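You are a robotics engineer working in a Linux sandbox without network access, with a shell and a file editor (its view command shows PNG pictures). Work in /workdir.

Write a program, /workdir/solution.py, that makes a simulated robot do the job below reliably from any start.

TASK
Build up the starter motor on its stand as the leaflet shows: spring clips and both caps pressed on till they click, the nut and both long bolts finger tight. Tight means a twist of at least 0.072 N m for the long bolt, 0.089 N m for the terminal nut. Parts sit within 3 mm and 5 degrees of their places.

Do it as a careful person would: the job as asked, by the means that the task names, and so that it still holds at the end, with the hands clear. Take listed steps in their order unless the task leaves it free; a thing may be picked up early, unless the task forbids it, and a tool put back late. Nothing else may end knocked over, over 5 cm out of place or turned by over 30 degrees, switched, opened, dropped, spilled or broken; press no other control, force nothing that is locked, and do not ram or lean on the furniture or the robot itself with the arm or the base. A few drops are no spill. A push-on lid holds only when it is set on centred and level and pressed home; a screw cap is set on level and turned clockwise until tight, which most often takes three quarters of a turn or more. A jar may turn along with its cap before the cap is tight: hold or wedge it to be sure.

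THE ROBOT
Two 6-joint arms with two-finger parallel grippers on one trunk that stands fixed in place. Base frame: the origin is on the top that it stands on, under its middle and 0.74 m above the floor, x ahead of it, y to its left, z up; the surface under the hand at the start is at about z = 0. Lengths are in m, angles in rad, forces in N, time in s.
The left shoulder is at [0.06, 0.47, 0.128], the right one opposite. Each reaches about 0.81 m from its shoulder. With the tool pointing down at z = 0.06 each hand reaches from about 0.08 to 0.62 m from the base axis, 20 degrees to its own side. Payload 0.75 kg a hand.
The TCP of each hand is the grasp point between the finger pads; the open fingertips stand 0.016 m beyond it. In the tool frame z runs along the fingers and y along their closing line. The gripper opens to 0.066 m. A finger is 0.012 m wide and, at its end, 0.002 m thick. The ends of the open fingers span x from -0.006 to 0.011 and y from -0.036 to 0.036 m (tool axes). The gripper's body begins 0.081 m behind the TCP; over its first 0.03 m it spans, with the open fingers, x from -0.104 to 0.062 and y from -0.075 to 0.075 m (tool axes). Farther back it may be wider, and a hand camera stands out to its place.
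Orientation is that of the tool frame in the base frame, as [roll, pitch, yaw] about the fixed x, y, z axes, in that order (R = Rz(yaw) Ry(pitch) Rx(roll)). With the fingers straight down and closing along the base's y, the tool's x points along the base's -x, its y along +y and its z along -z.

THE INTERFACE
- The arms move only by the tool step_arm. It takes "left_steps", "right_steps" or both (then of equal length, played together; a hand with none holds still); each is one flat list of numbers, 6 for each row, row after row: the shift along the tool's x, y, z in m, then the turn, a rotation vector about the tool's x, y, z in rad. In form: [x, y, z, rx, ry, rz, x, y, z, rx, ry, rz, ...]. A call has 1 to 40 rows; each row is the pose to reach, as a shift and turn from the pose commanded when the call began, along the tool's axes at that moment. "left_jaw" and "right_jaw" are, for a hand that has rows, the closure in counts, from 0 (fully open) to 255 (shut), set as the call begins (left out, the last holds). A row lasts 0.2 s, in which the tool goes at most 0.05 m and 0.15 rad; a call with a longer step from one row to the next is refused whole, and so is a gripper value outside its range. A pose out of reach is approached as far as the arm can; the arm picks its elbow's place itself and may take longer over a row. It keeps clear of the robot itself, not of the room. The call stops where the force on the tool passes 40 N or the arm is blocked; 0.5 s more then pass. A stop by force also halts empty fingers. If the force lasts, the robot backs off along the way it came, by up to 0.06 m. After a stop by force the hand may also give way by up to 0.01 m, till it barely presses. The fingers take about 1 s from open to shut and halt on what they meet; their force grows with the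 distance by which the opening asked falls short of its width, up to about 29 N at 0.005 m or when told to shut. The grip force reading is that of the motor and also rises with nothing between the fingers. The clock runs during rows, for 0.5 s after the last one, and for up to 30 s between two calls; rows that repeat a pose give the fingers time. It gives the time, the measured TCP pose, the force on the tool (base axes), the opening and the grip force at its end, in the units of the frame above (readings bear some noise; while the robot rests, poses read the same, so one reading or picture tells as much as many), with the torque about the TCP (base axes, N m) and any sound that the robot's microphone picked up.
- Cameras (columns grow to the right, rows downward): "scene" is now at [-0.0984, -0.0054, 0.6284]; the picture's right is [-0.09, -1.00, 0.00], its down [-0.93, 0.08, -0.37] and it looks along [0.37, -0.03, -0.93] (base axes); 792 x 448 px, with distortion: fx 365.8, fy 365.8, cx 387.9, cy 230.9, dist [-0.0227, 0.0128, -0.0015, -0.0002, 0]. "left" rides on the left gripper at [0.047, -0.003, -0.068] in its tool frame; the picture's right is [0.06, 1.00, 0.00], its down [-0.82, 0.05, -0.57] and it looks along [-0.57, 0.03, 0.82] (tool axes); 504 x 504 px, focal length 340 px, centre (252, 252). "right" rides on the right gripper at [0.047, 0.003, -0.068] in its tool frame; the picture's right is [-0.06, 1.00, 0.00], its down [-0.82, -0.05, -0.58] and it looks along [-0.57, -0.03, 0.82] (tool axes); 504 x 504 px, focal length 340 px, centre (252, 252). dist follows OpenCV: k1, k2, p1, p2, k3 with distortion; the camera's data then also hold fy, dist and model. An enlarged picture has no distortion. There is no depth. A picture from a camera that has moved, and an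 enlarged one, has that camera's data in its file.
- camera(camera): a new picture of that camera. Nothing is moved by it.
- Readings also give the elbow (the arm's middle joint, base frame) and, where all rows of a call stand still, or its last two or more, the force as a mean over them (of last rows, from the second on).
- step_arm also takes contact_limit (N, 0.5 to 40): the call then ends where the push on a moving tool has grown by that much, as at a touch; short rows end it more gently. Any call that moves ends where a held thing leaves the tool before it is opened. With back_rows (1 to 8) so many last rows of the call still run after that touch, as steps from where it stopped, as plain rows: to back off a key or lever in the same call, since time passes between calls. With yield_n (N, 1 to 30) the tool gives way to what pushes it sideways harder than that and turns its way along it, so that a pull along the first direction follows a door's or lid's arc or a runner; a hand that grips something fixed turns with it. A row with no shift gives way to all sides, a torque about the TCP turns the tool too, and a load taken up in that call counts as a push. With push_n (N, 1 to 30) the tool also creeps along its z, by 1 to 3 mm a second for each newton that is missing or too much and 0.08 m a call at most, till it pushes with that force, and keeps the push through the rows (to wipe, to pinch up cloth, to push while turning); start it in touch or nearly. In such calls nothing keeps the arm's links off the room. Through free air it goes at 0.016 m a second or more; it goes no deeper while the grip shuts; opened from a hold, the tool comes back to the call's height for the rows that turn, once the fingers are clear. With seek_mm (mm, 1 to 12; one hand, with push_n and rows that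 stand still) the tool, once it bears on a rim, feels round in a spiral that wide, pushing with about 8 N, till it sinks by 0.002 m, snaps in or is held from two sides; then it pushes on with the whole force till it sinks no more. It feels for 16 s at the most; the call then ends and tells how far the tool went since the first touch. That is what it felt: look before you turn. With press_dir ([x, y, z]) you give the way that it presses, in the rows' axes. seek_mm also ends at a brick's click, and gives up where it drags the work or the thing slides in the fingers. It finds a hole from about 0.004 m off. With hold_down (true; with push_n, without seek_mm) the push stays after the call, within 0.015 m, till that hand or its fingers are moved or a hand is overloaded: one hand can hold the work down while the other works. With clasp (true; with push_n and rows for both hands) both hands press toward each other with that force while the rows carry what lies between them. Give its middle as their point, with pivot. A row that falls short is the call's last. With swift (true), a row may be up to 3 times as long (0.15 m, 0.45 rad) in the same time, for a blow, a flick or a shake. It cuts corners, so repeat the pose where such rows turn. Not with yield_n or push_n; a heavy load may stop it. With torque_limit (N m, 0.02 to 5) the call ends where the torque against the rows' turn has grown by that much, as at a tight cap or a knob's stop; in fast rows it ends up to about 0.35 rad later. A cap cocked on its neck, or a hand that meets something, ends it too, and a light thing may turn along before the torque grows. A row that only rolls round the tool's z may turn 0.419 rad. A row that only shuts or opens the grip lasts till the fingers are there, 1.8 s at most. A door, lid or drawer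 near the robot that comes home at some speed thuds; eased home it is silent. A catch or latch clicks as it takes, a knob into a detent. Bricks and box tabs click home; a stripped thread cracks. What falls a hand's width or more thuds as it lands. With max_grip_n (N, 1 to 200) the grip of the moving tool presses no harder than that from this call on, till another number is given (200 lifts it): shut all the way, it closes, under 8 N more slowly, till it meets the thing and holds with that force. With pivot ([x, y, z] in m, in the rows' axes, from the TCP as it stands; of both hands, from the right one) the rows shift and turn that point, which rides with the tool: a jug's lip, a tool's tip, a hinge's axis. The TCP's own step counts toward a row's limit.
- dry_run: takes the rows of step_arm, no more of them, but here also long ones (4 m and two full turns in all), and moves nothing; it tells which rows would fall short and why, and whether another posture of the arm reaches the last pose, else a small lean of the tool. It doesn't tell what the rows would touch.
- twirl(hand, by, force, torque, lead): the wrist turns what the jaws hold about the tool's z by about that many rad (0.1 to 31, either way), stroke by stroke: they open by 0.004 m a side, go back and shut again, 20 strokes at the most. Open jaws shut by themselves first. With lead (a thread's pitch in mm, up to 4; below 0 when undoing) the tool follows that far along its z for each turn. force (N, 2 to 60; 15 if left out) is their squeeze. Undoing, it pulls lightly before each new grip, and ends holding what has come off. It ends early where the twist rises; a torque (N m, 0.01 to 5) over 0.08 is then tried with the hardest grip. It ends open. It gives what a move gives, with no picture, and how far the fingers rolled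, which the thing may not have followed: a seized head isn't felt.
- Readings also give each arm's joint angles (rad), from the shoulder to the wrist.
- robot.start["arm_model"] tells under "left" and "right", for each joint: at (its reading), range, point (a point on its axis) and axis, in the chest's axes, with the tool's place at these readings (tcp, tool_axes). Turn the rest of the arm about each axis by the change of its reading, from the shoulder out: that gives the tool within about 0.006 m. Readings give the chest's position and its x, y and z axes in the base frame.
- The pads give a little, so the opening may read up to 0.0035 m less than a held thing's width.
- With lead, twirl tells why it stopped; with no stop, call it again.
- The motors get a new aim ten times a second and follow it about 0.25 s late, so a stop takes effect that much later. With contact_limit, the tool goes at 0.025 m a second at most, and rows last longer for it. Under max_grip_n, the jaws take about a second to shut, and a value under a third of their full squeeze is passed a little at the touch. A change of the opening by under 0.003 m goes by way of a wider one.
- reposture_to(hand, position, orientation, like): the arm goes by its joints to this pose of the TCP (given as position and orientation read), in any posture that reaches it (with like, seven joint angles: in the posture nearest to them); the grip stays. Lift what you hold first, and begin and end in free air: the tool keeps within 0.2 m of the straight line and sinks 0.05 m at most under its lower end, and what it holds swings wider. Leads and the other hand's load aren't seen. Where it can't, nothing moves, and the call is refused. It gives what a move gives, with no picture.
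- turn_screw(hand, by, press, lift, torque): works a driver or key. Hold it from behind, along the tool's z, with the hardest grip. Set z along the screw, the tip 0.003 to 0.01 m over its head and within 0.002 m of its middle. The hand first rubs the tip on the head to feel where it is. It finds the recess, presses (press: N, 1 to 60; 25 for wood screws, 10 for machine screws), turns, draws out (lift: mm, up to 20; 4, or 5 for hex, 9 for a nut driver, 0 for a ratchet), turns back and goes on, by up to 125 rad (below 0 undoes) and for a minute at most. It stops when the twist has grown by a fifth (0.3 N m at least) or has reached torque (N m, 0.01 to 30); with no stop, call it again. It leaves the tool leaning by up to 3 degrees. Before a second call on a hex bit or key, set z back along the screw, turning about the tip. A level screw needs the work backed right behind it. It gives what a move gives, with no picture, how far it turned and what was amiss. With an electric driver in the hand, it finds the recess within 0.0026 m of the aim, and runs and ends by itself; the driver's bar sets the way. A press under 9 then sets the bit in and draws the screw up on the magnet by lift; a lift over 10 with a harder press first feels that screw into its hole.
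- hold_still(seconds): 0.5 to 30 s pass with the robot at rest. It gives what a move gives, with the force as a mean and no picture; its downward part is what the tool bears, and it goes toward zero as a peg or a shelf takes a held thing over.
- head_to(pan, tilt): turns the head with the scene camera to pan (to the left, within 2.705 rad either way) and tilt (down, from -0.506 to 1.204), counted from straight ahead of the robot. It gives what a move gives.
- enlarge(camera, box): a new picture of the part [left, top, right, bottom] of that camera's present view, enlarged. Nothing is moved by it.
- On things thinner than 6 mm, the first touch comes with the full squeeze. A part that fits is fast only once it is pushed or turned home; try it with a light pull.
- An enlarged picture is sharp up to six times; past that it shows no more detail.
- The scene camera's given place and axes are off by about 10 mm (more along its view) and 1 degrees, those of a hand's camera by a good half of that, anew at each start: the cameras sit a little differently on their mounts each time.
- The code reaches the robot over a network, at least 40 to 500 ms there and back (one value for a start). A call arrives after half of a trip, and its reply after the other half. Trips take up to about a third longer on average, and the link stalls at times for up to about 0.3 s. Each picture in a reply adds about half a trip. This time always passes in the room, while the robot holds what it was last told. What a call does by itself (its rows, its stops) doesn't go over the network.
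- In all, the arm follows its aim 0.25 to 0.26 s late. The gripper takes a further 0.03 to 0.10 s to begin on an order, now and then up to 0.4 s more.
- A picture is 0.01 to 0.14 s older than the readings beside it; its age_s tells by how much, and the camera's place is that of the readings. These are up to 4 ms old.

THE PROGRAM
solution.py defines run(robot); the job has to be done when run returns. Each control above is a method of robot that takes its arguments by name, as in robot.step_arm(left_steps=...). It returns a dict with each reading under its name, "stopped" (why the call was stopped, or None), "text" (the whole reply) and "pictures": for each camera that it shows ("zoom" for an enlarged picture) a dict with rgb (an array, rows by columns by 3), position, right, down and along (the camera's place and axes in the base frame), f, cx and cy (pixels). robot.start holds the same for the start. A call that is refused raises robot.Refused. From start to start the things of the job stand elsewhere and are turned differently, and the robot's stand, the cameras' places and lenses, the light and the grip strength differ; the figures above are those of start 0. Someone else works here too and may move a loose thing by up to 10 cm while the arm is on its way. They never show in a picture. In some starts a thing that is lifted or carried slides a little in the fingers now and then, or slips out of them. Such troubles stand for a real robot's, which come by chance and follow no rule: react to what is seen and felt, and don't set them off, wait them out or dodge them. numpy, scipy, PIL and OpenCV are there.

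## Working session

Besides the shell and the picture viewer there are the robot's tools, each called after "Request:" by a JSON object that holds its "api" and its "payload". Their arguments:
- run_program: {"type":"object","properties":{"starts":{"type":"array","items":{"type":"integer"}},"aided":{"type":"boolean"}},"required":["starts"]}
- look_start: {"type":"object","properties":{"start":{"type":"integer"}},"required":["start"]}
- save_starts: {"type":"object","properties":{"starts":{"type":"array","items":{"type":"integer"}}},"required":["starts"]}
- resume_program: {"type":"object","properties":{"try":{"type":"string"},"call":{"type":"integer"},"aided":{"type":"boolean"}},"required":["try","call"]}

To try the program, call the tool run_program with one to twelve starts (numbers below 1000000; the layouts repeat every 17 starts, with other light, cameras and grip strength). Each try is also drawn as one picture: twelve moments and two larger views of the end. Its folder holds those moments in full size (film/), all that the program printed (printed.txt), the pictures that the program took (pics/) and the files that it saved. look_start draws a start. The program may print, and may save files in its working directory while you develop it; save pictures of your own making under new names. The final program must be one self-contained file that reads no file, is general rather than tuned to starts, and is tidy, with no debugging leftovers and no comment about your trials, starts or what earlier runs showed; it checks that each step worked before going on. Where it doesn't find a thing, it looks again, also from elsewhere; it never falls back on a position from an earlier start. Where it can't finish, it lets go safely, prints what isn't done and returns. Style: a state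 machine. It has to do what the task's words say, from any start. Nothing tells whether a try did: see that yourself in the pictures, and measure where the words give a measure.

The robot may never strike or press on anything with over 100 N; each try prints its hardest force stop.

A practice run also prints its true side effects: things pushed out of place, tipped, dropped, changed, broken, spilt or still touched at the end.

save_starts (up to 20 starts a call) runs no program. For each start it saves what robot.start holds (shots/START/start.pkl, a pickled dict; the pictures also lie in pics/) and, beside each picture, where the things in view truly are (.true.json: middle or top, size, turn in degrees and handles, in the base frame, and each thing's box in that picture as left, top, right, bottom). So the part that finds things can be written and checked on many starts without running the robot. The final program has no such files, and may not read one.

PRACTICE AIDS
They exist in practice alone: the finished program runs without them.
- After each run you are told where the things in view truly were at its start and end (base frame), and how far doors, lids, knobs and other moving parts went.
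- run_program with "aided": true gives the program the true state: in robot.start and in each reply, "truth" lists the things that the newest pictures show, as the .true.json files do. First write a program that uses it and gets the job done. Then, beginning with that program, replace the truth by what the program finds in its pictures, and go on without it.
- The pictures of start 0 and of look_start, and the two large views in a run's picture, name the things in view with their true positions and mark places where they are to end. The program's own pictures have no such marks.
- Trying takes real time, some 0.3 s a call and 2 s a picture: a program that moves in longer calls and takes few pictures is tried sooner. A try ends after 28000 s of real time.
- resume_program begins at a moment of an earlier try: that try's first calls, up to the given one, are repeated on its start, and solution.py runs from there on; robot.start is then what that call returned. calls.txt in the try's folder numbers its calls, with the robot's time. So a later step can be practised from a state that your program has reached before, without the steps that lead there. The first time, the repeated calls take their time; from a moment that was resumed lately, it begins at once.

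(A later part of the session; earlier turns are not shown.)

```bash
cd /workdir && cat src/10_geom* src/20_shape* src/30_models* src/35_parts*
```

```text
from dataclasses import dataclass
from functools import cached_property, lru_cache

import cv2
import numpy as np
from scipy.spatial import ConvexHull
from scipy.spatial.transform import Rotation
from scipy.stats import siegelslopes


# ---------------------------------------------------------------- poses (lengths in mm)

def pose(at=(0, 0, 0), turn=(0, 0, 0)):
    """A 4 x 4 pose from a place and a rotation vector."""
    T = np.eye(4)
    T[:3, :3] = cv2.Rodrigues(np.array(turn, float))[0]
    T[:3, 3] = at
    return T


def flat(x, y, z=0.0, yaw=0.0):
    return pose((x, y, z), (0, 0, yaw))


def inv(T):
    U = np.eye(4)
    U[:3, :3] = T[:3, :3].T
    U[:3, 3] = -T[:3, :3].T @ T[:3, 3]
    return U


def apply(T, points):
    return np.asarray(points, float) @ T[:3, :3].T + T[:3, 3]


def rotvec(R):
    return Rotation.from_matrix(R[:3, :3]).as_rotvec()


def twist(T):
    return np.r_[T[:3, 3], rotvec(T)]


def yaw_of(T):
    return float(np.arctan2(T[1, 0] - T[0, 1], T[0, 0] + T[1, 1]))


def tilt_of(T):
    return float(np.arccos(min(1.0, abs(T[2, 2]))))


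def wrap(angle, period=2 * np.pi):
    return (angle + period / 2) % period - period / 2


def spread(*sizes):
    """A pose covariance from three lengths (mm) and three angles (degrees)."""
    return np.diag(np.r_[sizes[:3], np.radians(sizes[3:])] ** 2)


def carried(cov, T):
    """A pose covariance of frame B as one of frame A, where T is B as seen from A."""
    A = carry_over(T)
    return A @ cov @ A.T


def carry_over(T):
    """Maps a small shift and turn of frame B into frame A, where T is B as seen from A."""
    R, (x, y, z) = T[:3, :3], T[:3, 3]
    A = np.zeros((6, 6))
    A[:3, :3] = A[3:, 3:] = R
    A[:3, 3:] = np.array([[0, -z, y], [z, 0, -x], [-y, x, 0]]) @ R
    return A


# ---------------------------------------------------------------- shapes

class Shape:
    """The edges of a thing, for finding it, and its solids, for telling what it hides."""

    def __init__(self, spacing=1.5):
        self.spacing = spacing
        self.points, self.tangents = np.zeros((0, 3)), np.zeros((0, 3))
        self.walls, self.tubes, self.blocks = [], [], []

    def _count(self, length, least):
        return max(least, int(length / self.spacing))

    def _add(self, points, tangents):
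        self.points = np.vstack([self.points, points])
        self.tangents = np.vstack([self.tangents, tangents])

    def ring(self, r, z, at=(0, 0)):
        n = self._count(2 * np.pi * r, 16)
        a = (np.arange(n) + 0.5) * 2 * np.pi / n
        c, s, o = np.cos(a), np.sin(a), np.zeros(n)
        self._add(np.c_[at[0] + r * c, at[1] + r * s, z + o], np.c_[-s, c, o])

    def line(self, a, b):
        a, b = np.array(a, float), np.array(b, float)
        length = np.linalg.norm(b - a)
        n = self._count(length, 2)
        self._add(a + np.outer((np.arange(n) + 0.7) / (n + 0.4), b - a), np.tile((b - a) / length, (n, 1)))

    def tube(self, r, z0, z1, bore=0.0, at=(0, 0), outline=True):
        self.tubes.append((at[0], at[1], z0, z1, bore, r))
        if outline:
            n = self._count(z1 - z0, 2)
            self.walls += [(at[0], at[1], z0 + (z1 - z0) * (i + 0.7) / (n + 0.4), r) for i in range(n)]

    def turned(self, rings=(), walls=(), fill=(), at=(0, 0)):
        """Adds a round body: its rings (r, z), its walls and its unseen fill (r, z0, z1 and any bore)."""
        for ring in rings:
            self.ring(*ring, at=at)
        for wall in walls:
            self.tube(*wall, at=at)
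        for solid in fill:
            self.tube(*solid, at=at, outline=False)
        return self

    def hull(self, corners):
        self.blocks.append(np.unique(ConvexHull(corners).equations.round(6), axis=0))

    def prism(self, corners, z0, z1, edges="tbs"):
        """A convex upright prism; edges names which of its top, bottom and side edges show."""
        corners = [tuple(c) for c in corners]
        self.hull([c + (z,) for c in corners for z in (z0, z1)])
        for a, b in zip(corners, corners[1:] + corners[:1]):
            if "t" in edges:
                self.line(a + (z1,), b + (z1,))
            if "b" in edges:
                self.line(a + (z0,), b + (z0,))
            if "s" in edges:
                self.line(a + (z0,), a + (z1,))

    def box(self, x0, x1, y0, y1, z0, z1, edges="tbs", yaw=0.0):
        corners = apply(flat(0, 0, 0, yaw), [(x0, y0, 0), (x1, y0, 0), (x1, y1, 0), (x0, y1, 0)])
        self.prism(corners[:, :2], z0, z1, edges)

    def hexagon(self, flats, z0, z1, at=(0, 0), edges="tbs", yaw=0.0):
        a = yaw + np.arange(6) * np.pi / 3
        self.prism(np.c_[np.cos(a), np.sin(a)] * flats / np.sqrt(3) + at, z0, z1, edges)

    def add(self, other, T):
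        """Takes in another shape that stands upright at T."""
        T = flat(*T[:3, 3], yaw_of(T))
        R, t = T[:3, :3], T[:3, 3]
        self._add(apply(T, other.points), other.tangents @ R.T)
        self.walls += [(*apply(T, wall[:3]), wall[3]) for wall in other.walls]
        self.tubes += [(*apply(T, tube[:3]), tube[3] + t[2], *tube[4:]) for tube in other.tubes]
        self.blocks += [np.c_[faces[:, :3] @ R.T, faces[:, 3] - faces[:, :3] @ R.T @ t] for faces in other.blocks]

    def outside(self):
        """A few points on its outside."""
        a = np.arange(8) * np.pi / 4
        rims = [np.c_[x + r * np.cos(a), y + r * np.sin(a), z + 0 * a] for x, y, z0, z1, _, r in self.tubes for z in (z0, z1)]
        return np.vstack(rims + [self.points[::len(self.points) // 30 + 1]])

    def edges(self, eye):
        """Points and directions of all edges, with the outlines of round walls as seen from eye."""
        if not self.walls:
            return self.points, self.tangents
        w = np.array(self.walls)
        to_eye = eye[:2] - w[:, :2]
        aside = np.arccos(np.clip(w[:, 3] / np.linalg.norm(to_eye, axis=1), -1, 1))
        heading = np.arctan2(to_eye[:, 1], to_eye[:, 0])
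        rims = [np.c_[w[:, 0] + w[:, 3] * np.cos(a), w[:, 1] + w[:, 3] * np.sin(a), w[:, 2]]
                for a in (heading - aside, heading + aside)]
        return np.vstack([self.points] + rims), np.vstack([self.tangents, np.tile((0, 0, 1.0), (2 * len(w), 1))])

    def hides(self, points, eye, grow=-0.05):
        """Which points lie behind this thing as seen from eye, with its solids grown by so much."""
        ray = eye - points
        length = np.linalg.norm(ray, axis=1)
        ray = ray / length[:, None]
        ray[np.abs(ray) < 1e-9] = 1e-9
        hidden = np.zeros(len(points), bool)
        if self.tubes:
            x, y, z0, z1, bore, r = np.array(self.tubes).T[:, :, None]
            a, b = (z0 - grow - points[:, 2]) / ray[:, 2], (z1 + grow - points[:, 2]) / ray[:, 2]
            enter, leave = np.maximum(np.minimum(a, b), 0), np.minimum(np.maximum(a, b), length)
            dx, dy, level = points[:, 0] - x, points[:, 1] - y, ray[:, 0] ** 2 + ray[:, 1] ** 2
            nearest = -(dx * ray[:, 0] + dy * ray[:, 1]) / level
            miss = dx ** 2 + dy ** 2 - nearest ** 2 * level

            def within(radius):
                half = np.sqrt(np.maximum(radius ** 2 - miss, 0) / level)
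                return np.maximum(np.minimum(nearest + half, leave) - np.maximum(nearest - half, enter), 0)
            hidden |= (within(r + grow) - within(np.maximum(bore - grow, 0) * (bore > 0)) > 0.05).any(0)
        for faces in self.blocks:
            rate = ray @ faces[:, :3].T
            rate[np.abs(rate) < 1e-9] = 1e-9
            t = (grow - faces[:, 3] - points @ faces[:, :3].T) / rate
            enter = np.maximum(np.where(rate < 0, t, -np.inf).max(1), 0)
            hidden |= np.minimum(np.where(rate > 0, t, np.inf).min(1), length) - enter > 0.05
        return hidden



# ---------------------------------------------------------------- the motor and its parts
# Each part's frame lies under its middle as it stands. The stand's frame lies on the table under the
# motor's axis, with the solenoid toward -y.

EARS, BIG_STUD, SMALL_STUD = ((43.2, 0), (-43.2, 0)), (0, -62.2), (0, -83.3)
BOX_TURNS = np.radians((45, 135, -135, -45))


def stand_shape():
    s = Shape(2.5)
    s.box(-70.1, 70.1, -115.2, 75.2, 0, 3.9, "t")
    for at in ((-57.2, -102.3), (57.2, -102.3), (-57.2, 62.2), (57.2, 62.2)):
        s.turned([(6.2, 6)], fill=[(4, 6, 10)], at=at)
    s.turned([(37.05, 81.3), (33, 81.3), (32, 80.2), (28, 77.3), (28, 69.3), (20.7, 62.1)],
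             [(37.05, 77.3, 81.3, 32), (37.05, 53, 77.3, 28)], [(28, 43, 53)])
    for at in EARS:
        s.turned([(5.7, 81.4)], [(7.3, 65, 81)], at=at)
    for at in ((-36.5, 36.1), (-44.5, -36.3), (35.7, 36.1)):
        s.turned([(9.3, 50.6)], fill=[(9.3, 43, 50.6)], at=at)
    s.prism([(-43, 42), (-52, -40), (0, -32), (40, 0), (42, 42)], 43, 49, "")
    s.turned([(19.7, 140)], [(19.7, 123, 139), (20.9, 83, 123)], [(22, 53, 78)], at=(0, -71.2))
    s.turned([(3, 161.7)], [(3.75, 146, 160.7)], [(7, 141, 144)], at=BIG_STUD)
    return s.turned([(3, 150.6)], [(3.85, 141, 149.6)], at=SMALL_STUD)


def rack_shape():
    s = Shape(3)
    s.box(-31.6, 31.6, -74.2, 74.2, 0, 53.5)
    return s


def holder_shape():
    s = Shape(1.5).turned([(35, 7.2), (31.1, 8.1), (14, 8.1)], fill=[(35, 4, 8, 14)])
    for at in EARS:
        s.turned([(8, 8), (3.8, 7.1)], fill=[(8, 4, 7.9, 3.8)], at=at)
    s.turned([(9.05, 7.1), (4.95, 7.1)], fill=[(9, 4, 7, 5)], at=BIG_STUD)
    s.box(-6.3, 6.3, -45.4, -37.2, 4, 8, "t")
    s.box(-5.5, 5.5, -54, -34, 4, 7, "")
    for turn in BOX_TURNS:
        s.box(15, 28.5, 4.5, 5.9, 8, 16, "", turn)
        s.box(15, 28.5, -5.9, -4.5, 8, 16, "", turn)
        s.box(27.1, 28.5, -4.5, 4.5, 8, 16, "", turn)
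        rim = apply(flat(0, 0, 16, turn), [(15, 5.25, 0), (27.8, 5.25, 0), (27.8, -5.25, 0), (15, -5.25, 0)])
        for a, b in zip(rim, rim[1:]):
            s.line(a, b)
    return s


def cover_shape():
    s = Shape(1.5).turned([(35.5, 0.4), (35.5, 30.5), (34, 32), (11, 32), (11, 44.7), (9.8, 46), (5.35, 46)],
                          [(35.5, 0.4, 30.5), (11, 32, 44.7, 5.3)], [(34, 30.5, 32), (9.8, 44.7, 46, 5.3)])
    for at in EARS:
        s.turned([(7.4, 0.7), (7.4, 31.7)], [(7.4, 0.7, 31.7)], at=at)
    return s


def brush_shape():
    s = Shape(0.7)
    s.box(-5.85, 5.85, -3.9, 3.9, 0, 15.5)
    return s


def clip_shape():
    s = Shape(0.8)
    s.box(-5.95, 5.95, -8.15, 8.15, 17, 18.4, "t")
    s.box(-2.8, 2.8, -4.8, 4.8, 18.4, 23.5, "")
    for y in (8.15, -8.15):
        s.box(-5.95, 5.95, 0.82 * y, y, 0, 18.4, "")
        for a, b in (((-5.95, y, 18.4), (-5.95, y, 0)), ((-5.95, y, 0), (5.95, y, 0)), ((5.95, y, 0), (5.95, y, 18.4))):
            s.line(a, b)
    return s


def nut_shape():
    s = Shape(0.8).turned([(7.9, 1.4), (4.4, 15.8)], fill=[(7.8, 0, 1.4)])
    s.hexagon(13, 1.5, 15.75, edges="ts")
    return s


def bolt_shape():
    s = Shape(0.8).turned([(6.3, 108.7), (2.3, 0.5)], fill=[(6.2, 108, 109.3)])
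    s.hexagon(9.85, 109.5, 116.5, edges="ts")
    s.spacing = 2.0
    return s.turned(walls=[(2.35, 0.5, 108)])


PINION = Shape(1.5).turned([(20, 17.2), (20, 28.8), (18, 30.9), (10, 30.9), (10, 42.5), (7.7, 43), (5.7, 41)],
                           [(20, 17.2, 28.8), (10, 30.9, 42.5, 5.7)], [(18, 28.8, 30.9), (11, 0, 17.2)])
PLATE = Shape(1.5).turned([(31.5, 0.9), (31.5, 7.4), (30, 9), (10.4, 9), (10.4, 18.5), (7.35, 19), (5.35, 17)],
                          [(31.5, 0.9, 7.4), (10.4, 9, 18.5, 5.35)], [(30, 7.4, 9)])
HOUSING = Shape(2).turned([(35, 0.3), (35, 63.9), (32, 63.4)], [(35, 0.3, 63.5, 32)], [(32, 12, 51, 26)])
ARMATURE = Shape(1.5).turned([(4.9, 2), (24, 89.2), (24, 120.7), (12.35, 133.5), (12.35, 154.8), (5, 156.7), (3.1, 178)],
                             [(5, 2, 78), (24, 89.2, 120.7), (12.35, 133.5, 154.8), (5, 156.7, 176)],
                             [(19, 78, 89.2), (19, 120.7, 129), (9, 154.8, 156.5)])
COLLAR = Shape(1).turned([(9.5, 0.3), (9.5, 6.5), (6.5, 7), (5.5, 6), (5.5, 1)], [(9.5, 0.3, 6.5, 5.5)])
GREY_CAP = Shape(1).turned([(13.4, 0.2), (13.4, 9.7)], [(13.4, 0.2, 9.7)])
RED_CAP = Shape(1).turned([(7.5, 0.4), (7.5, 12.3), (7.5, 15.5)], [(7.5, 0.4, 15.5)])
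STAND, RACK, HOLDER, COVER = stand_shape(), rack_shape(), holder_shape(), cover_shape()
BRUSH, CLIP, NUT, BOLT = brush_shape(), clip_shape(), nut_shape(), bolt_shape()


FINGERTIPS = 15.5


@dataclass(frozen=True, eq=False)
class Kind:
    """What is known of a kind of part."""
    name: str
    shape: Shape
    radius: float
    height: float
    tint: tuple                 # see View.tint
    width: float                # between the fingers
    tips: float                 # height of the fingertips on it
    period: float = 0           # degrees after which it looks the same again; 0 if it is round
    grips: tuple = ()           # the hand's turns on it in degrees, where not any will do
    aside: float = 0.0          # how far from its axis it is gripped
    across: float = 4.0         # where it lies across the fingers
    lean: float = 0.0           # tall parts are held aslant, or the arm could not lift them over the motor
    weight: float = 0.0         # N
    extras: tuple = ()          # blocks that stand out of its round body, see Room.put

    @property
    def blocks(self):
        return ((0, 0, 0, 0, self.radius, self.height),) + self.extras

    def turns(self, step):
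        """Yaws, step degrees apart, that cover all its looks."""
        return np.radians(np.arange(0, self.period or 1, step))

    def grip(self, turn, lean):
        """The tool's pose on the part, with the hand turned and leaning so."""
        return flat(0, 0, 0, turn) @ upright(0, self.aside, self.tips, 0, lean) @ pose((-self.across, 0, -FINGERTIPS))


HEXAGON = (0, 60, 120, 180, 240, 300)
pinion = Kind("drive pinion", PINION, 20, 43, (0.25, -0.15, -0.55), 20, 33.5)
plate = Kind("centre plate", PLATE, 31.5, 10, (0.21, 0.13, -0.25), 21, 11.5, extras=((0, 0, 0, 0, 10.5, 19),))
housing = Kind("field housing", HOUSING, 35, 64, (0.1, 0.07, -0.8), 3, 55, aside=33.5, weight=4)
armature = Kind("armature", ARMATURE, 5, 178, (0.2, 0.05, -0.3), 24.7, 139, lean=-0.28, weight=4,
                extras=((0, 0, 0, 0, 24.5, 128), (0, 0, 0, 0, 12.5, 156)))
holder = Kind("brush holder", HOLDER, 35, 16, (0.37, -0.11, -0.64), 57, 10, 360, (45, 135, 225, 315),
              extras=((0, 0, 43, 0, 8, 8), (0, -45, 0, 17, 9, 8)))
nut = Kind("terminal nut", NUT, 8, 16, (0.29, -0.22, -0.38), 13, 5, 60, HEXAGON, across=1.0)
brush = Kind("brush", BRUSH, 7, 16, (0.36, -0.02, -0.55), 8, 10, 180, (0, 180))
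clip = Kind("spring clip", CLIP, 10, 24, (-0.02, 0.27, -0.4), 16.3, 10, 180, (0, 180))
collar = Kind("thrust collar", COLLAR, 9.5, 7, (0.31, -0.23, -0.1), 19, 2)
cover = Kind("end cover", COVER, 35.5, 32, (0.21, 0.13, -0.2), 22, 35, 180, extras=((0, 0, 43, 0, 7.5, 32), (0, 0, 0, 0, 11, 46)))
bolt = Kind("long bolt", BOLT, 6.5, 117, (0.2, -0.15, -0.2), 10, 110.5, 60, HEXAGON, lean=-0.28)
red_cap = Kind("red cap", RED_CAP, 7.5, 17, (0.98, 0.04, -0.57), 15, 8)
grey_cap = Kind("grey cap", GREY_CAP, 13.5, 11, (0.18, 0.14, 0.0), 26.8, 3.5)
RACK_HOLES = ((armature, 39), (bolt, -18), (bolt, -58))


@dataclass(frozen=True, eq=False)
class Step:
    """One part of the leaflet and how it goes on."""
    kind: Kind
    on: Kind                    # the part that gives it its place; None for the stand
    seat: tuple                 # x, y, z and yaw on that part
    entry: float                # how far above its seat it may first touch
    aims: tuple = ()            # the ways that the hand may face there in degrees, where not any will do
    click: bool = False
    torque: float = 0.0         # N m that count as tight


STEPS = [
    Step(pinion, None, (0, 0, 34, 0), 48),
    Step(plate, None, (0, 0, 77.4, 0), 5),
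    Step(housing, None, (0, 0, 81.3, 0), 16),
    Step(armature, None, (0, 0, 13, 0), 133),
    Step(holder, None, (0, 0, 141.3, 0), 51),
    Step(nut, None, (*BIG_STUD, 148.5, 0), 14, torque=0.089),
    *(Step(brush, holder, (21.2 * np.cos(a), 21.2 * np.sin(a), 8, a), 9, (np.degrees(a) + 180,)) for a in BOX_TURNS),
    *(Step(clip, holder, (21.5 * np.cos(a), 21.5 * np.sin(a), 8, a), 17, (np.degrees(a) + 180,), True) for a in BOX_TURNS),
    Step(collar, armature, (0, 0, 156.7, 0), 22, (0, -90, 180, 90)),
    Step(cover, holder, (0, 0, 8, 0), 42),
    *(Step(bolt, cover, (*at, 31.7 - 108, 0), 109, torque=0.072) for at in EARS),
    Step(red_cap, None, (*SMALL_STUD, 140, 0), 11, click=True),
    Step(grey_cap, cover, (0, 0, 38, 0), 9, click=True),
]
```

```bash
cd /workdir && cat src/40_vision* src/45_room*
```

```text
# ---------------------------------------------------------------- fitting shapes to pictures

class View:
    """One picture with its camera; T is the camera's pose in whatever frame the caller works in."""

    def __init__(self, picture, T=None):
        self.rgb = picture["rgb"]
        self.f, self.centre = float(picture["f"]), np.array([picture["cx"], picture["cy"]]) - 0.5
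        self.size = np.array(self.rgb.shape[1::-1])
        self.T = T
        if T is None:
            self.T = np.eye(4)
            axes = np.c_[picture["right"], picture["down"], picture["along"]]
            self.T[:3, :3] = Rotation.from_matrix(axes).as_matrix()
            self.T[:3, 3] = 1000 * np.asarray(picture["position"])
        self.tone = cv2.GaussianBlur(np.log(self.rgb.astype(np.float32) + 24), (0, 0), 0.7)
        self.slopes = {}

    @cached_property
    def tint(self):
        """Each pixel's redness, blueness and brightness, beside those of the green table."""
        red, green, blue = self.tone.transpose(2, 0, 1)
        tint = np.dstack([red - green, blue - green, green])
        some = tint[::4, ::4].reshape(-1, 3)
        some = some[some[:, 0] <= np.percentile(some[:, 0], 10) + 0.05]
        return tint - np.median(some, axis=0)

    @cached_property
    def covered(self):
        """How surely each pixel shows something else than the table."""
        red, blue, light = self.tint.transpose(2, 0, 1)
        return np.clip(np.hypot(red, blue) / 0.07 - 0.8, 0, 1).astype(np.float32)

    @cached_property
    def table(self):
        """Which pixels lie within the outline of the table."""
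        bare = cv2.morphologyEx((self.covered < 0.1).astype(np.uint8), cv2.MORPH_OPEN, np.ones((5, 5), np.uint8))
        outline = max(cv2.findContours(bare, cv2.RETR_EXTERNAL, cv2.CHAIN_APPROX_SIMPLE)[0], key=cv2.contourArea)
        return cv2.erode(cv2.fillConvexPoly(np.zeros_like(bare), cv2.convexHull(outline), 1), np.ones((5, 5), np.uint8))

    def project(self, points):
        c = apply(inv(self.T), points)
        return self.centre + self.f * c[..., :2] / np.maximum(c[..., 2:], 1.0)

    def on_level(self, pixel, z):
        """Where the ray through a pixel meets the level z."""
        ray = (np.asarray(pixel) - self.centre) / self.f @ self.T[:3, :2].T + self.T[:3, 2]
        return self.T[:3, 3] + ray * (z - self.T[2, 3]) / np.minimum(ray[..., 2:], -0.05)

    def slope_maps(self, shrink):
        """How much each spot looks like an edge, for each of eight directions, in a shrunk picture."""
        if shrink not in self.slopes:
            size = tuple(int(n) // shrink for n in self.size)
            small = cv2.resize(self.tone[:size[1] * shrink, :size[0] * shrink], size, interpolation=cv2.INTER_AREA)
            gx, gy = (cv2.Sobel(small, cv2.CV_32F, d, 1 - d, scale=1 / 8) for d in (1, 0))
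            maps = []
            for a in np.arange(8) * np.pi / 8:
                across = np.linalg.norm(gx * np.cos(a) + gy * np.sin(a), axis=2)
                along = np.linalg.norm(gy * np.cos(a) - gx * np.sin(a), axis=2)
                strength = np.maximum(across - 1.5 * along, 0)
                maps.append(cv2.GaussianBlur(strength / (strength + 0.04), (0, 0), 0.8))
            self.slopes[shrink] = np.array(maps, np.float32)
        return self.slopes[shrink]


class Trace:
    """The visible edge points of a shape in one view."""

    def __init__(self, view, shape, T, others=()):
        self.view = view
        eye = view.T[:3, 3]
        points, tangents = shape.edges(apply(inv(T), eye))
        world = apply(T, points)
        pixels = view.project(world)
        keep = ((pixels > 3) & (pixels < view.size - 4)).all(1) & ((world - eye) @ view.T[:3, 2] > 15)
        index = np.flatnonzero(keep)
        index = index[~shape.hides(points[index], apply(inv(T), eye))]
        for other, U, grow in others:
            index = index[~other.hides(apply(inv(U), world[index]), apply(inv(U), eye), grow)]
        step = view.project(apply(T, points[index] + 0.1 * tangents[index])) - pixels[index]
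        length = np.linalg.norm(step, axis=1)
        scale = view.f / np.linalg.norm(world[index] - eye, axis=1)
        plain = length > 0.025 * scale
        self.index, self.scale = index[plain], float(np.median(scale)) if len(index) else 1.0
        self.points, self.pixels = points[self.index], pixels[self.index]
        self.normals = (step[plain] / length[plain, None])[:, ::-1] * (1, -1)

    def search(self, reach):
        """Finds the picture's edges that cross each point's normal within reach pixels."""
        steps = np.arange(-int(reach) - 2, int(reach) + 3, dtype=float)
        along = self.normals[:, ::-1] * (1, -1)
        grid = self.pixels[:, None] + steps[:, None] * self.normals[:, None]
        bands = [cv2.remap(self.view.tone, (grid + d * along[:, None]).astype(np.float32), None,
                           cv2.INTER_LINEAR, borderMode=cv2.BORDER_REPLICATE) for d in (-1.5, 0, 1.5)]
        profile = sum(bands) / 3
        across = np.linalg.norm(profile[:, 2:] - profile[:, :-2], axis=2) / 2
        aslant = np.linalg.norm(bands[2] - bands[0], axis=2)[:, 2:-2] / 3
        left, mid, right = across[:, :-2], across[:, 1:-1], across[:, 2:]
        strength = np.where((mid > left) & (mid >= right), np.maximum(mid - aslant - 0.006, 0), 0)
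        offsets = steps[2:-2] + 0.5 * (left - right) / np.minimum(left - 2 * mid + right, -1e-9)
        best = np.argsort(-strength, axis=1)[:, :5]
        strength = np.take_along_axis(strength, best, 1)
        self.offsets = np.where(strength > 0, np.take_along_axis(offsets, best, 1), 0)
        self.weights = strength / (strength + 0.03)

    def pull(self, T, blur):
        """Each point's distance to its likely edge, that match's weight, and how the pose moves it."""
        M = inv(self.view.T) @ T
        c = apply(M, self.points)
        moved = ((self.view.centre + self.view.f * c[:, :2] / c[:, 2:] - self.pixels) * self.normals).sum(1)
        gaps = self.offsets - moved[:, None]
        likely = self.weights * np.exp(-0.5 * (gaps / blur) ** 2)
        total = likely.sum(1)
        push = np.c_[self.normals, -(self.normals * c[:, :2]).sum(1) / c[:, 2]] * self.view.f / c[:, 2:] @ M[:3, :3]
        return ((likely * gaps).sum(1) / (total + 1e-9), total ** 2 / (total + 0.1) / np.maximum(total, 1),
                np.c_[push, np.cross(self.points, push)], likely.max(1))


@dataclass
class Fit:
    """A pose found in pictures."""
    prior: np.ndarray
    T: np.ndarray
    score: float = 0.0          # the share of its edges that show
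    count: int = 0              # how many points of them are in view
    seen: np.ndarray = None     # the pose by the pictures alone
    doubt: np.ndarray = None    # and its covariance


def blend(prior, cov, seen, doubt):
    """The likeliest pose, given two estimates of it."""
    step = cov @ np.linalg.solve(cov + doubt, twist(inv(prior) @ seen))
    return prior @ pose(step[:3], step[3:])


def refine(views, shape, T, prior, cov, others=(), reaches=(6, 3, 2)):
    """Draws the shape's edges onto the pictures' edges, from T on, within what the prior pose allows."""
    firmness = np.linalg.inv(cov)
    for reach in reaches:
        traces = [t for t in (Trace(view, shape, T, others) for view in views) if len(t.index) >= 6]
        if not traces:
            return Fit(prior, prior)
        for trace in traces:
            trace.search(reach + 1)
        for blur in np.linspace(reach * 0.6, max(reach * 0.3, 0.8), 5):
            H, g, shown, last = np.linalg.inv(spread(50, 50, 50, 30, 30, 30)), np.zeros(6), [], T
            for trace in traces:
                gap, weight, J, best = trace.pull(T, blur)
                weight = weight / (0.5 * blur) ** 2 / max(2.0, len(gap) / 60)
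                H += J.T @ (J * weight[:, None])
                g += J.T @ (weight * gap)
                shown.append(best)
            step = np.linalg.solve(H + firmness, g - firmness @ twist(inv(prior) @ T))
            T = T @ pose(step[:3], step[3:])
    shown, step = np.concatenate(shown), np.linalg.solve(H, g)
    return Fit(prior, T, float(shown.mean()), len(shown), last @ pose(step[:3], step[3:]),
               np.linalg.inv(H) + model_doubt(traces[0].points, apply(inv(T), views[0].T[:3, 3])))


def model_doubt(points, eye):
    """What a shape's own small faults do to its fitted pose: mostly to its distance and its turn."""
    middle = points.mean(0)
    angle = 0.08 / np.sqrt(points.var(0).sum())
    cov = np.diag([0.05 ** 2] * 3 + [angle ** 2] * 3)
    cov[:3, :3] += np.outer(eye - middle, eye - middle) * angle ** 2
    return carried(cov, pose(middle))


def slide(view, shape, T, radius, others=(), count=3):
    """Slides the shape's picture about within radius pixels; gives the best (score, shift) pairs."""
    trace = Trace(view, shape, T, others)
    if len(trace.index) < 6:
        return []
    shrink = int(np.clip(radius / 14, 1, 4))
    n = int(radius / shrink) + 1
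    maps = view.slope_maps(shrink)
    some = np.linspace(0, len(trace.index) - 1, min(len(trace.index), 400)).astype(int)
    way = np.round(np.arctan2(trace.normals[some, 1], trace.normals[some, 0]) * 8 / np.pi).astype(int) % 8
    x, y = np.round((trace.pixels[some] + 0.5) / shrink - 0.5).astype(int).T
    steps = np.arange(-n, n + 1)
    rows, columns = np.clip(y[:, None] + steps, 0, maps.shape[1] - 1), np.clip(x[:, None] + steps, 0, maps.shape[2] - 1)
    score = maps[way[:, None, None], rows[:, :, None], columns[:, None, :]].mean(0)
    peaks = np.argwhere(score >= cv2.dilate(score, np.ones((5, 5), np.uint8)))
    peaks = peaks[np.argsort(-score[tuple(peaks.T)])[:count]]
    return [(float(score[i, j]), shrink * np.array([steps[j], steps[i]], float)) for i, j in peaks]


def locate(views, shape, prior, cov, others=(), turns=(0,), tries=3):
    """Searches round the prior pose, turned each of the given ways, and refines the likeliest places."""
    view, middle = views[0], shape.points.mean(0)
    found = []
    for turn in turns:
        seed, doubt = prior @ flat(0, 0, 0, turn), carried(cov, flat(0, 0, 0, -turn))
        at = view.project(apply(seed, middle))
        J = np.array([(view.project(apply(seed @ pose(d[:3], d[3:]), middle)) - at) * 1e3 for d in np.eye(6) * 1e-3]).T
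        blur = J @ doubt @ J.T + np.eye(2)
        radius = min(3 * np.sqrt(np.linalg.eigvalsh(blur)[-1]), 160)
        for score, shift in slide(view, shape, seed, radius, others, tries):
            step = doubt @ J.T @ np.linalg.solve(blur, shift)
            odd = shift @ np.linalg.solve(blur, shift)
            found.append((score / (1 + odd / 60), seed @ pose(step[:3], step[3:]), seed, doubt))
    found.sort(key=lambda one: -one[0])
    fits = [refine(views, shape, T, seed, doubt, others) for _, T, seed, doubt in found[:tries]]
    return max(fits, key=lambda fit: fit.score, default=Fit(prior, prior))


def patches(view, tint, radius, height):
    """Places on the table where the picture has a patch of this tint and size, the plainest first."""
    size = radius * view.f / np.linalg.norm(view.on_level(view.size / 2, 0) - view.T[:3, 3])
    like = view.covered * view.table / (1 + (((view.tint - tint) / (0.15, 0.15, 0.8)) ** 2).sum(2)).astype(np.float32)
    patch = cv2.GaussianBlur(like, (0, 0), 0.7 * size) - 0.8 * cv2.GaussianBlur(like, (0, 0), 1.6 * size)
    peaks = np.argwhere((patch >= cv2.dilate(patch, np.ones((2 * int(size) + 1,) * 2, np.uint8))) & (patch > 0.04))
    places = view.on_level(peaks[np.argsort(-patch[tuple(peaks.T)]), ::-1], height)
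    return [at for at in places if at[0] < 540 and abs(at[1]) < 540]


def silhouette(view, shape, T):
    """How well the shape covers a patch on the table and no more than it, and that patch's tint."""
    pixels = view.project(apply(T, shape.edges(apply(inv(T), view.T[:3, 3]))[0]))
    rim = max(2, int(4 * view.f / np.linalg.norm(T[:3, 3] - view.T[:3, 3])))
    low, high = np.clip([pixels.min(0) - 2 * rim, pixels.max(0) + 2 * rim], 0, view.size - 1).astype(int)
    step = 1 + (high - low).max() // 70
    x, y = np.meshgrid(*(np.arange(a, b + 1, step) for a, b in zip(low, high)))
    ground = view.on_level(np.c_[x.ravel(), y.ravel()], -1)
    inside = shape.hides(apply(inv(T), ground), apply(inv(T), view.T[:3, 3])).reshape(x.shape)
    if inside.sum() < 9:
        return 0.0, np.zeros(3)
    near = cv2.dilate(inside.astype(np.uint8), np.ones((2 * (rim // step + 1) + 1,) * 2, np.uint8)) > 0
    covered = view.covered[y, x]
    share = covered[inside].sum() / (inside.sum() + covered[near & ~inside].sum())
    return float(share), np.median(view.tint[y, x][inside], axis=0)


# ---------------------------------------------------------------- room to move in

def fingers(width):
    """The two fingers at this opening, in the tool frame."""
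    shape = Shape(1.0)
    for side in (1, -1):
        near, far, outer, back, inner, *root = (np.array(
            [(9.04, 0, 15.3), (-0.56, -0.08, 15), (9.04, 1.35, 16.3), (15.31, 15.11, -15), (-13.23, 3.51, -20),
             (-0.56, 1.35, 16), (-11.5, 15, -15), (16, 3.5, -20), (-25, 7, -55), (22, 7, -55), (-25, 35, -50), (23, 35, -50)])
            + (0, width / 2, 0)) * (1, side, 1)
        for a, b in ((near, far), (outer, back), (far, inner)):
            shape.line(a, b)
        shape.hull([near, far, outer, back, inner] + root)
    return shape


@lru_cache(maxsize=None)
def hand_points(width):
    """Points on the outside of the hand at this opening, in the tool frame."""
    points = []
    for z in (16, 10, 3, -5, -15, -26, -37, -48, -62):
        back = 16 - z
        xs = np.linspace(max(-0.6 - 0.36 * back, -25), min(9 + 0.25 * back, 26), 3 + (back > 12) + (back > 40))
        ys = np.linspace(0.1 * back, min(1.4 + 0.44 * back, 28), 2 + (back > 25)) + width / 2
        points += [(x, side * y, z) for x in xs for y in ys for side in (1, -1)]
    rail, camera, housing, motor = (-22, 22, 76, -76, -102), (22, 62, 10, -70, -92), (-113, -40, 24, -97, -138), (-40, 26, 26, -88, -160)
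    for x0, x1, half, low, high in (rail, camera, housing, motor):
        xs, ys, zs = (np.linspace(a, b, int(abs(b - a) / 12) + 2) for a, b in ((x0, x1), (-half, half), (low, high)))
        points += [(x, y, low) for x in xs for y in ys]
        points += [(x, y, z) for z in zs[:0:-2] for x in xs for y in ys if x in (x0, x1) or abs(y) == half]
    return np.array(points, float)


class Room:
    """What stands on the table, each thing as a few upright blocks with rounded corners."""

    def __init__(self):
        self.things = {}

    def put(self, name, T, blocks):
        """Each block is x, y, half length, half width, corner radius and top, in the thing's frame."""
        rows = [np.r_[apply(T, (x, y, 0))[:2], yaw_of(T), hx, hy, r, top + T[2, 3]] for x, y, hx, hy, r, top in blocks]
        self.things[name] = np.array(rows)

    def gap(self, points, without=()):
        """The least distance from the points to anything but the things named."""
        blocks = np.vstack([rows for name, rows in self.things.items() if name not in without])
        low, high = points.min(0) - 40, points.max(0) + 40
        size = np.hypot(blocks[:, 3], blocks[:, 4])[:, None] + blocks[:, 5:6]
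        blocks = blocks[((blocks[:, :2] + size > low[:2]) & (blocks[:, :2] - size < high[:2])).all(1) & (blocks[:, 6] > low[2])]
        if not len(blocks):
            return 40.0
        x, y, yaw, hx, hy, r, top = blocks.T[:, :, None]
        dx, dy, c, s = points[:, 0] - x, points[:, 1] - y, np.cos(yaw), np.sin(yaw)
        u, v = np.abs(c * dx + s * dy) - hx, np.abs(c * dy - s * dx) - hy
        aside = np.hypot(np.maximum(u, 0), np.maximum(v, 0)) + np.minimum(np.maximum(u, v), 0) - r
        above = points[:, 2] - top
        gaps = np.hypot(np.maximum(aside, 0), np.maximum(above, 0)) + np.minimum(np.maximum(aside, above), 0)
        return min(40.0, float(gaps.min()))

    def screens(self, point, eye, without=()):
        """Whether the point lies in or behind something, as seen from eye."""
        return self.gap(np.linspace(point, point + 0.7 * (eye - point), 90), without) < 0
```

```bash
cd /workdir && cat src/50_arm*
```

```text
# ---------------------------------------------------------------- one arm

class Trouble(Exception):
    """A step did not go as it should."""


def upright(x, y, z, yaw=0.0, lean=0.0):
    """A tool pose with the fingers down; at yaw 0 its camera looks ahead, and a lean makes it look steeper."""
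    return flat(x, y, z, yaw) @ pose(turn=(0, np.pi + lean, 0))


class Arm:
    """Moves one hand to true poses.

    The readings come from the motors, so a Kalman filter learns from pictures how the true hand lies to
    them. The joints are soft and stick, so each is commanded past its aim by what it is known to trail.
    """

    BASE, ZEROS, SAG, MOUNT, PLAY = slice(0, 4), slice(4, 10), slice(10, 13), slice(13, 19), slice(19, 25)
    PLAY_SIZE = 0.0008
    STIFFNESS = np.array([43, 265, 227, 10.4, 37, 10.4])                 # N m for each rad
    TRAIL_DOUBT = np.array([1.2, 3, 2.5, 1.5, 1.5, 1.5]) / 1000
    JITTER = np.array([0.8, 1.5, 3, 1, 2, 1.5]) / 1000
    OPEN = 66.0

    def __init__(self, robot, side, room):
        self.robot, self.side, self.room = robot, side, room
        self.load, self.weight, self.foot = np.zeros((0, 3)), 0.0, np.array([0, 0, FINGERTIPS])
        model, start = robot.start["arm_model"][side], robot.start
        self.joints = [j for j, axis in enumerate(model["axis"]) if np.any(axis)]
        chest = np.eye(4)
        chest[:3, :3], chest[:3, 3] = np.transpose(start["chest axes"]), 1000 * np.array(start["chest position"])
        self.axes = np.array(model["axis"])[self.joints] @ chest[:3, :3].T
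        self.axes /= np.linalg.norm(self.axes, axis=1)[:, None]
        self.pivots = apply(chest, 1000 * np.array(model["point"])[self.joints])
        self.rest, self.limits = np.array(model["at"])[self.joints], np.array(model["range"])[self.joints]
        self.q = self.rest.copy()
        self.rest_pose = self.command = self._read_pose(start)
        self.lens = inv(self.rest_pose) @ View(start["pictures"][side]).T
        self.x = np.zeros(25)
        self.P = np.diag(np.r_[15, 15, 1.5, 0.025, [0.02] * 3, [0.04] * 3, [0.004] * 3,
                               [4.0] * 3, [0.01] * 3, [self.PLAY_SIZE] * 6] ** 2)
        self.heading, self.trim = np.zeros(6), np.zeros((6, 2))
        self.trim_doubt = self.TRAIL_DOUBT[:, None, None] ** 2 * np.eye(2)
        self.reply, self.width, self.heard = start, 1000 * start[side + "_width"], ""

    def _read_pose(self, reply):
        turn = Rotation.from_euler("xyz", reply[self.side + "_orientation"]).as_rotvec()
        return pose(1000 * np.array(reply[self.side + "_position"]), turn)

    def chain(self, q):
        """The tool pose at these joint angles, each joint's pivot, and how each joint moves the tool."""
        T, pivots, axes = np.eye(4), [], []
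        for axis, pivot, turn in zip(self.axes, self.pivots, q - self.rest):
            pivots.append(apply(T, pivot))
            axes.append(T[:3, :3] @ axis)
            step = pose(turn=axis * turn)
            step[:3, 3] = pivot - step[:3, :3] @ pivot
            T = T @ step
        T, pivots, axes = T @ self.rest_pose, np.array(pivots), np.array(axes)
        return T, pivots, np.c_[np.cross(axes, T[:3, 3] - pivots), axes].T

    def solve(self, T, q):
        """The joint angles near q that give this pose by the plain chain, or None."""
        for _ in range(25):
            now, _, J = self.chain(q)
            error = np.r_[T[:3, 3] - now[:3, 3], rotvec(T @ inv(now))]
            if np.abs(error[:3]).max() < 0.005 and np.abs(error[3:]).max() < 2e-5:
                return q
            step = np.linalg.lstsq(J, error, rcond=None)[0]
            q = q + step * min(1.0, 0.4 / np.abs(step).max())
        return None

    def loads(self, q):
        """How hard the arm's weight bears on shoulder, elbow and wrist, each about 1 at full stretch."""
        T, pivots, J = self.chain(q)
        out = np.cross(J[3:, 1], (0, 0, 1))
        upper, fore, hand = np.diff(np.vstack([pivots[[1, 2, 4]], T[:3, 3]]) @ out)
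        return np.array([(1.3 * upper + fore + 0.3 * hand) / 500, (fore + 0.3 * hand) / 300, hand / 200])

    def _slack(self, q, x):
        slack = x[self.ZEROS] + x[self.PLAY]
        slack[[1, 2, 4]] += x[self.SAG] * self.loads(q)
        return slack

    def _base(self, x):
        return flat(180, 0) @ flat(*x[self.BASE]) @ flat(-180, 0)

    def tool_at(self, q, x=None):
        x = self.x if x is None else x
        return self._base(x) @ self.chain(q + self._slack(q, x))[0]

    def mount(self, x=None):
        error = (self.x if x is None else x)[self.MOUNT]
        return self.lens @ pose(error[:3], error[3:])

    @property
    def tool(self):
        return self.tool_at(self.q)

    def joints_for(self, T, q=None):
        """The readings at which the tool truly stands at T, or None where it cannot."""
        q = self.q if q is None else q
        bent = self.solve(inv(self._base(self.x)) @ T, q + self._slack(q, self.x))
        if bent is None:
            return None
        found = bent - self._slack(bent, self.x)
        spare = lambda a: np.minimum(a - self.limits[:, 0], self.limits[:, 1] - a)
        return found if (spare(found) > np.minimum(0.05, spare(q) - 0.01)).all() else None

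    def reach(self, T):
        """The readings for a pose anywhere on the table, with the elbow up, or None."""
        q = np.array([0, 0, 1.5, 0, 1.6, 0])
        bearing = lambda U: np.arctan2(*(apply(U, (0, 0, -200)) - self.pivots[0])[1::-1])
        q[0] = wrap(bearing(T) - bearing(self.chain(q)[0])) * np.sign(self.axes[0, 2])
        U, _, J = self.chain(q)
        q[5] = np.clip(wrap(yaw_of(T @ inv(U))) * np.sign(J[5, 5]), -2.9, 2.9)
        return self.joints_for(T, q)

    def _sensitivity(self, predict):
        T = predict(self.x)
        return T, np.array([twist(inv(T) @ predict(self.x + d)) * 1e5 for d in np.eye(25) * 1e-5]).T

    def _camera_at(self, x):
        return self.tool_at(self.q, x) @ self.mount(x)

    def camera_doubt(self):
        """The camera's pose, and its covariance in the camera's own axes."""
        T, H = self._sensitivity(self._camera_at)
        return T, H @ self.P @ H.T

    def _learn(self, predict, seen, cov):
        before = self.x.copy()
        for _ in range(3):
            T, H = self._sensitivity(predict)
            gain = self.P @ H.T @ np.linalg.inv(H @ self.P @ H.T + cov)
            self.x = before + gain @ (twist(inv(T) @ seen) + H @ (self.x - before))
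        self.P = self.P - gain @ H @ self.P
        self.P = (self.P + self.P.T) / 2

    def learn_camera(self, seen, cov):
        self._learn(self._camera_at, seen, cov + spread(0.08, 0.08, 0.08, 0.03, 0.03, 0.03))

    def learn_mount(self, seen, cov):
        self._learn(self.mount, seen, cov + spread(0.1, 0.1, 0.1, 0.05, 0.05, 0.05))

    def _note(self, reading):
        q = self.solve(reading, self.q)
        keep = np.ones(25)
        keep[self.PLAY] = np.exp(-np.abs(q - self.q).max() / 0.3)
        self.x = self.x * keep
        self.P = self.P * np.outer(keep, keep) + np.diag((1 - keep ** 2) * self.PLAY_SIZE ** 2)
        keep = np.exp(-np.abs(q - self.q)[:5].max() / 1.5)
        self.trim = self.trim * keep
        self.trim_doubt = self.trim_doubt * keep ** 2 + (1 - keep ** 2) * self.TRAIL_DOUBT[:, None, None] ** 2 * np.eye(2)
        self.q = q

    def take(self, reply):
        """Takes in the readings of a reply."""
        self.reply, self.width = reply, 1000 * reply[self.side + "_width"]
        self.heard += " " + str(reply.get("sound") or "")
        reading = self._read_pose(reply)
        if np.abs(np.array(reply[self.side + "_joint angles"])[self.joints] - self.q).max() > 0.5:
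            self.q = np.array(reply[self.side + "_joint angles"])[self.joints]
            self.x[self.PLAY] = 0
        self._note(reading)
        if "commanded pose is now the measured" in reply["text"]:
            self.command, self.heading = reading, np.zeros(6)
        return reply

    def picture(self, box=None):
        """A view from the hand's camera, of the whole field or enlarged."""
        if box is None:
            picture = self.robot.camera(camera=self.side)["pictures"][self.side]
        else:
            picture = self.robot.enlarge(camera=self.side, box=box)["pictures"]["zoom"]
        view = View(picture)
        self._note(view.T @ inv(self.lens))
        view.T = self._camera_at(self.x)
        return view

    def lag(self, q, heading, push=0.0):
        """How far each joint's command has to lead it, moving the given way (0: amid its dead band)
        and pushing down with so many N."""
        load = self.loads(q)[0]
        droop = np.array([0, 6 - 24 * load, -4, 0, 0, 0]) / 1000 + self.trim[:, 0]
        friction = np.array([2.2, 6 + 13.5 * abs(load), 5.5, 1.5, 3.3, 2.5]) / 1000 + self.trim[:, 1]
        T, _, J = self.chain(q + self._slack(q, self.x))
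        lever = T[:3, :3] @ self.load.mean(0) if len(self.load) else np.zeros(3)
        rise = J[2] + np.cross(J[3:].T, lever)[:, 2]
        return droop + friction * heading + (self.weight - push) * rise / 1000 / self.STIFFNESS

    def learn_lag(self, aim, moved):
        """Learns from where the joints that were moved through free air have come to rest."""
        for j in np.flatnonzero(moved):
            h, doubt = np.array([1, self.heading[j]]), self.trim_doubt[j]
            gain = doubt @ h / (h @ doubt @ h + self.JITTER[j] ** 2)
            self.trim[j] += gain * np.clip(aim[j] - self.q[j], -4 * self.TRAIL_DOUBT[j], 4 * self.TRAIL_DOUBT[j])
            self.trim_doubt[j] += (0.2 * self.TRAIL_DOUBT[j]) ** 2 * np.eye(2) - np.outer(gain, h @ doubt)

    def send(self, commands, jaw=None, **options):
        """Plays a list of commanded poses, one a row, with further rows where a step is too long."""
        rows, last = [], self.command
        for T in commands:
            step = twist(inv(last) @ T)
            n = int(max(np.linalg.norm(step[:3]) / 48, np.linalg.norm(step[3:]) / 0.145)) + 1
            rows += [last @ pose(step[:3] * i / n, step[3:] * i / n) for i in range(1, n + 1)]
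            last = T
        if jaw is not None:
            options[self.side + "_jaw"] = int(round(np.clip(255 * (1 - jaw / self.OPEN), 0, 255)))
        while rows:
            steps = np.array([twist(inv(self.command) @ T) for T in rows[:40]])
            sudden = np.flatnonzero(np.linalg.norm(np.diff(steps[:, 3:], axis=0), axis=1) > 0.149)
            n = sudden[0] + 1 if len(sudden) else len(steps)
            options[self.side + "_steps"] = (steps[:n] * (0.001, 0.001, 0.001, 1, 1, 1)).ravel().tolist()
            reply = self.robot.step_arm(**options)
            self.command, rows = rows[n - 1], rows[n:]
            self.take(reply)
            if "out of reach" in reply["text"]:
                self.regain_command()
                raise Trouble(f"the {self.side} arm fell short of a pose")
            if reply["stopped"]:
                break
        return self.reply

    def regain_command(self):
        """Gives the arm a known commanded pose again, where it stands."""
        T = self.chain(self.q + self.lag(self.q, np.zeros(6)))[0]
        turn = Rotation.from_matrix(T[:3, :3]).as_euler("xyz")
        reply = self.robot.reposture_to(hand=self.side, position=(T[:3, 3] / 1000).tolist(), orientation=turn.tolist(),
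                                        like=list(self.reply[self.side + "_joint angles"]))
        self.command, self.heading = T, np.zeros(6)
        self.take(reply)

    def line(self, goals, pace=40.0, q=None):
        """Joint angles along straight lines through the goals, pace mm apart."""
        q = self.q if q is None else q
        last, path = self.tool_at(q), []
        for goal in goals:
            shift, turn = goal[:3, 3] - last[:3, 3], rotvec(goal @ inv(last))
            n = int(max(np.linalg.norm(shift) / pace, np.linalg.norm(turn) / min(0.12, pace / 150))) + 1
            for i in range(1, n + 1):
                T = pose(last[:3, 3] + shift * i / n, turn * i / n)
                T[:3, :3] = T[:3, :3] @ last[:3, :3]
                q = self.joints_for(T, q)
                if q is None:
                    raise Trouble(f"the {self.side} hand cannot reach a pose")
                path.append(q)
            last = goal
        return path

    def swing(self, start, end):
        """Joint angles that go evenly from start to end, a row apart."""
        poses = [self.chain(start + (end - start) * t)[0] for t in np.linspace(0, 1, 7)]
        steps = np.array([twist(inv(a) @ b) for a, b in zip(poses, poses[1:])])
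        n = int(6 * max(np.linalg.norm(steps[:, :3], axis=1).max() / 44, np.linalg.norm(steps[:, 3:], axis=1).max() / 0.135)) + 1
        return [start + (end - start) * i / n for i in range(1, n + 1)]

    def gap(self, q, hand, without=()):
        """How near the arm, the given points of its hand and its load come to anything."""
        T, pivots, _ = self.chain(q + self._slack(q, self.x))
        base = self._base(self.x)
        joints = np.vstack([pivots[2:5], apply(T, (0, 0, -130))])
        links = np.vstack([np.linspace(a, b, 6) for a, b in zip(joints, joints[1:])])
        points = apply(base @ T, np.vstack([hand, self.load]))
        return min(self.room.gap(points, without), self.room.gap(apply(base, links), (self.side, *without)) - 25)

    def raised(self, q, height):
        """The way straight up from q to this height, or as far as the arm gets."""
        T, path = self.tool_at(q), []
        for z in np.linspace(T[2, 3], height, int(max(height - T[2, 3], 0) / 42 + 1.99))[1:]:
            q = self.joints_for(flat(0, 0, z - T[2, 3]) @ T, q)
            if q is None or q[2] < 0.3:
                break
            path.append(q)
        return path

    def route(self, end, width):
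        """The lowest clear way to the joint angles end: up, across and down."""
        hand = hand_points(max(width, self.width))
        levels = [self.tool[2, 3], self.tool_at(end)[2, 3]]
        for margin, detour in ((12, False), (12, True), (5, False), (5, True), (-5, False)):
            for height in [min(levels)] + list(np.arange(max(levels), 400, 20)):
                up, down = self.raised(self.q, height), self.raised(end, height)
                stops = [(up or [self.q])[-1], (down or [end])[-1]]
                if detour:
                    middle = self.reach(upright(200, np.sign(self.pivots[0, 1]) * 230, np.clip(height, 150, 300)))
                    stops[1:1] = [np.r_[middle[:5], stop[5]] for stop in stops]
                across = [q for a, b in zip(stops, stops[1:]) for q in self.swing(a, b)]
                finer = [(a + b) / 2 for a, b in zip(stops[:1] + across, across)]
                if all(self.gap(q, hand, (self.side,)) > margin for q in stops[:1] + across + finer):
                    return up + across + (down[-2::-1] + [end] if down else [])
        raise Trouble(f"the {self.side} hand finds no clear way")

    def follow(self, path, rest=1, jaw=None, push=None, **options):
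        """Leads each joint along the path by what it trails. With a push (N) it is to touch something."""
        start = last = self.q
        commands = []
        for q in path:
            moving = np.abs(q - last) > 0.0007
            self.heading = np.where(moving, np.sign(q - last), self.heading)
            last = np.where(moving, q, last)
            commands.append(self.chain(q + self.lag(q, self.heading))[0])
        if push:
            commands += [self.chain(q + self.lag(q, self.heading, force))[0] for force in np.linspace(0, push, int(push / 3) + 2)[1:]]
        reply = self.send(commands + commands[-1:] * rest, jaw, **options)
        if reply["stopped"]:
            raise Trouble(f"the {self.side} arm was stopped: {reply['stopped']}")
        log("follow", self, start, path, push, rest, last != start)
        if push is None and rest:
            self.learn_lag(path[-1], last != start)

    def move(self, *goals, pace=40.0, **options):
        """Goes through the true poses in straight lines."""
        path = self.line(goals, pace)
        if max(abs(q[1] - self.q[1]) for q in path) < 0.01:
            self.heading[1], path = 0, [self.without_shoulder(q) for q in path]
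        self.follow(path, **options)

    def without_shoulder(self, q):
        """The shoulder sticks most, so the other joints stand in for a small turn of it, at the cost of a slight lean."""
        T, _, J = self.chain(q + self._slack(q, self.x))
        J = np.vstack([J[:3] + np.cross(J[3:].T, T[:3, :3] @ self.foot).T, 20 * J[3:]])
        turn = self.q[1] - q[1]
        return q + np.insert(np.linalg.lstsq(np.delete(J, 1, 1), -J[:, 1] * turn, rcond=None)[0], 1, turn)

    def travel(self, goal, jaw=None, rest=2):
        """Goes to a pose by a clear way."""
        end = self.reach(goal)
        if end is None:
            raise Trouble(f"the {self.side} hand cannot reach a pose")
        self.follow(self.route(end, jaw or 0), rest, jaw)

    def settle(self, goal, within=0.5):
        """Corrects the foot's place sideways, at about the height that it has."""
        for _ in range(4):
            miss = self.miss(goal)
            if np.hypot(*miss[:2]) < within:
                break
            self.move(flat(0, 0, -np.clip(miss[2], -1.5, 1.5)) @ goal, pace=10)

    def relax(self, jaw=None, rows=1):
        """Stops pushing, without moving."""
        self.heading = np.zeros(6)
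        self.send([self.chain(self.q + self.lag(self.q, self.heading))[0]] * rows, jaw)

    def allows(self, *goals):
        """Whether the robot's own guard lets the hand go to these poses."""
        steps = np.array([twist(inv(self.command) @ self.chain(self.reach(goal))[0]) for goal in goals])
        rows = (steps * (0.001, 0.001, 0.001, 1, 1, 1)).ravel().tolist()
        return self.robot.dry_run(**{self.side + "_steps": rows})["text"]

    def miss(self, goal):
        """How far the foot of the hand or its load is from where it would be with the tool at goal."""
        return apply(goal, self.foot) - apply(self.tool, self.foot)
```

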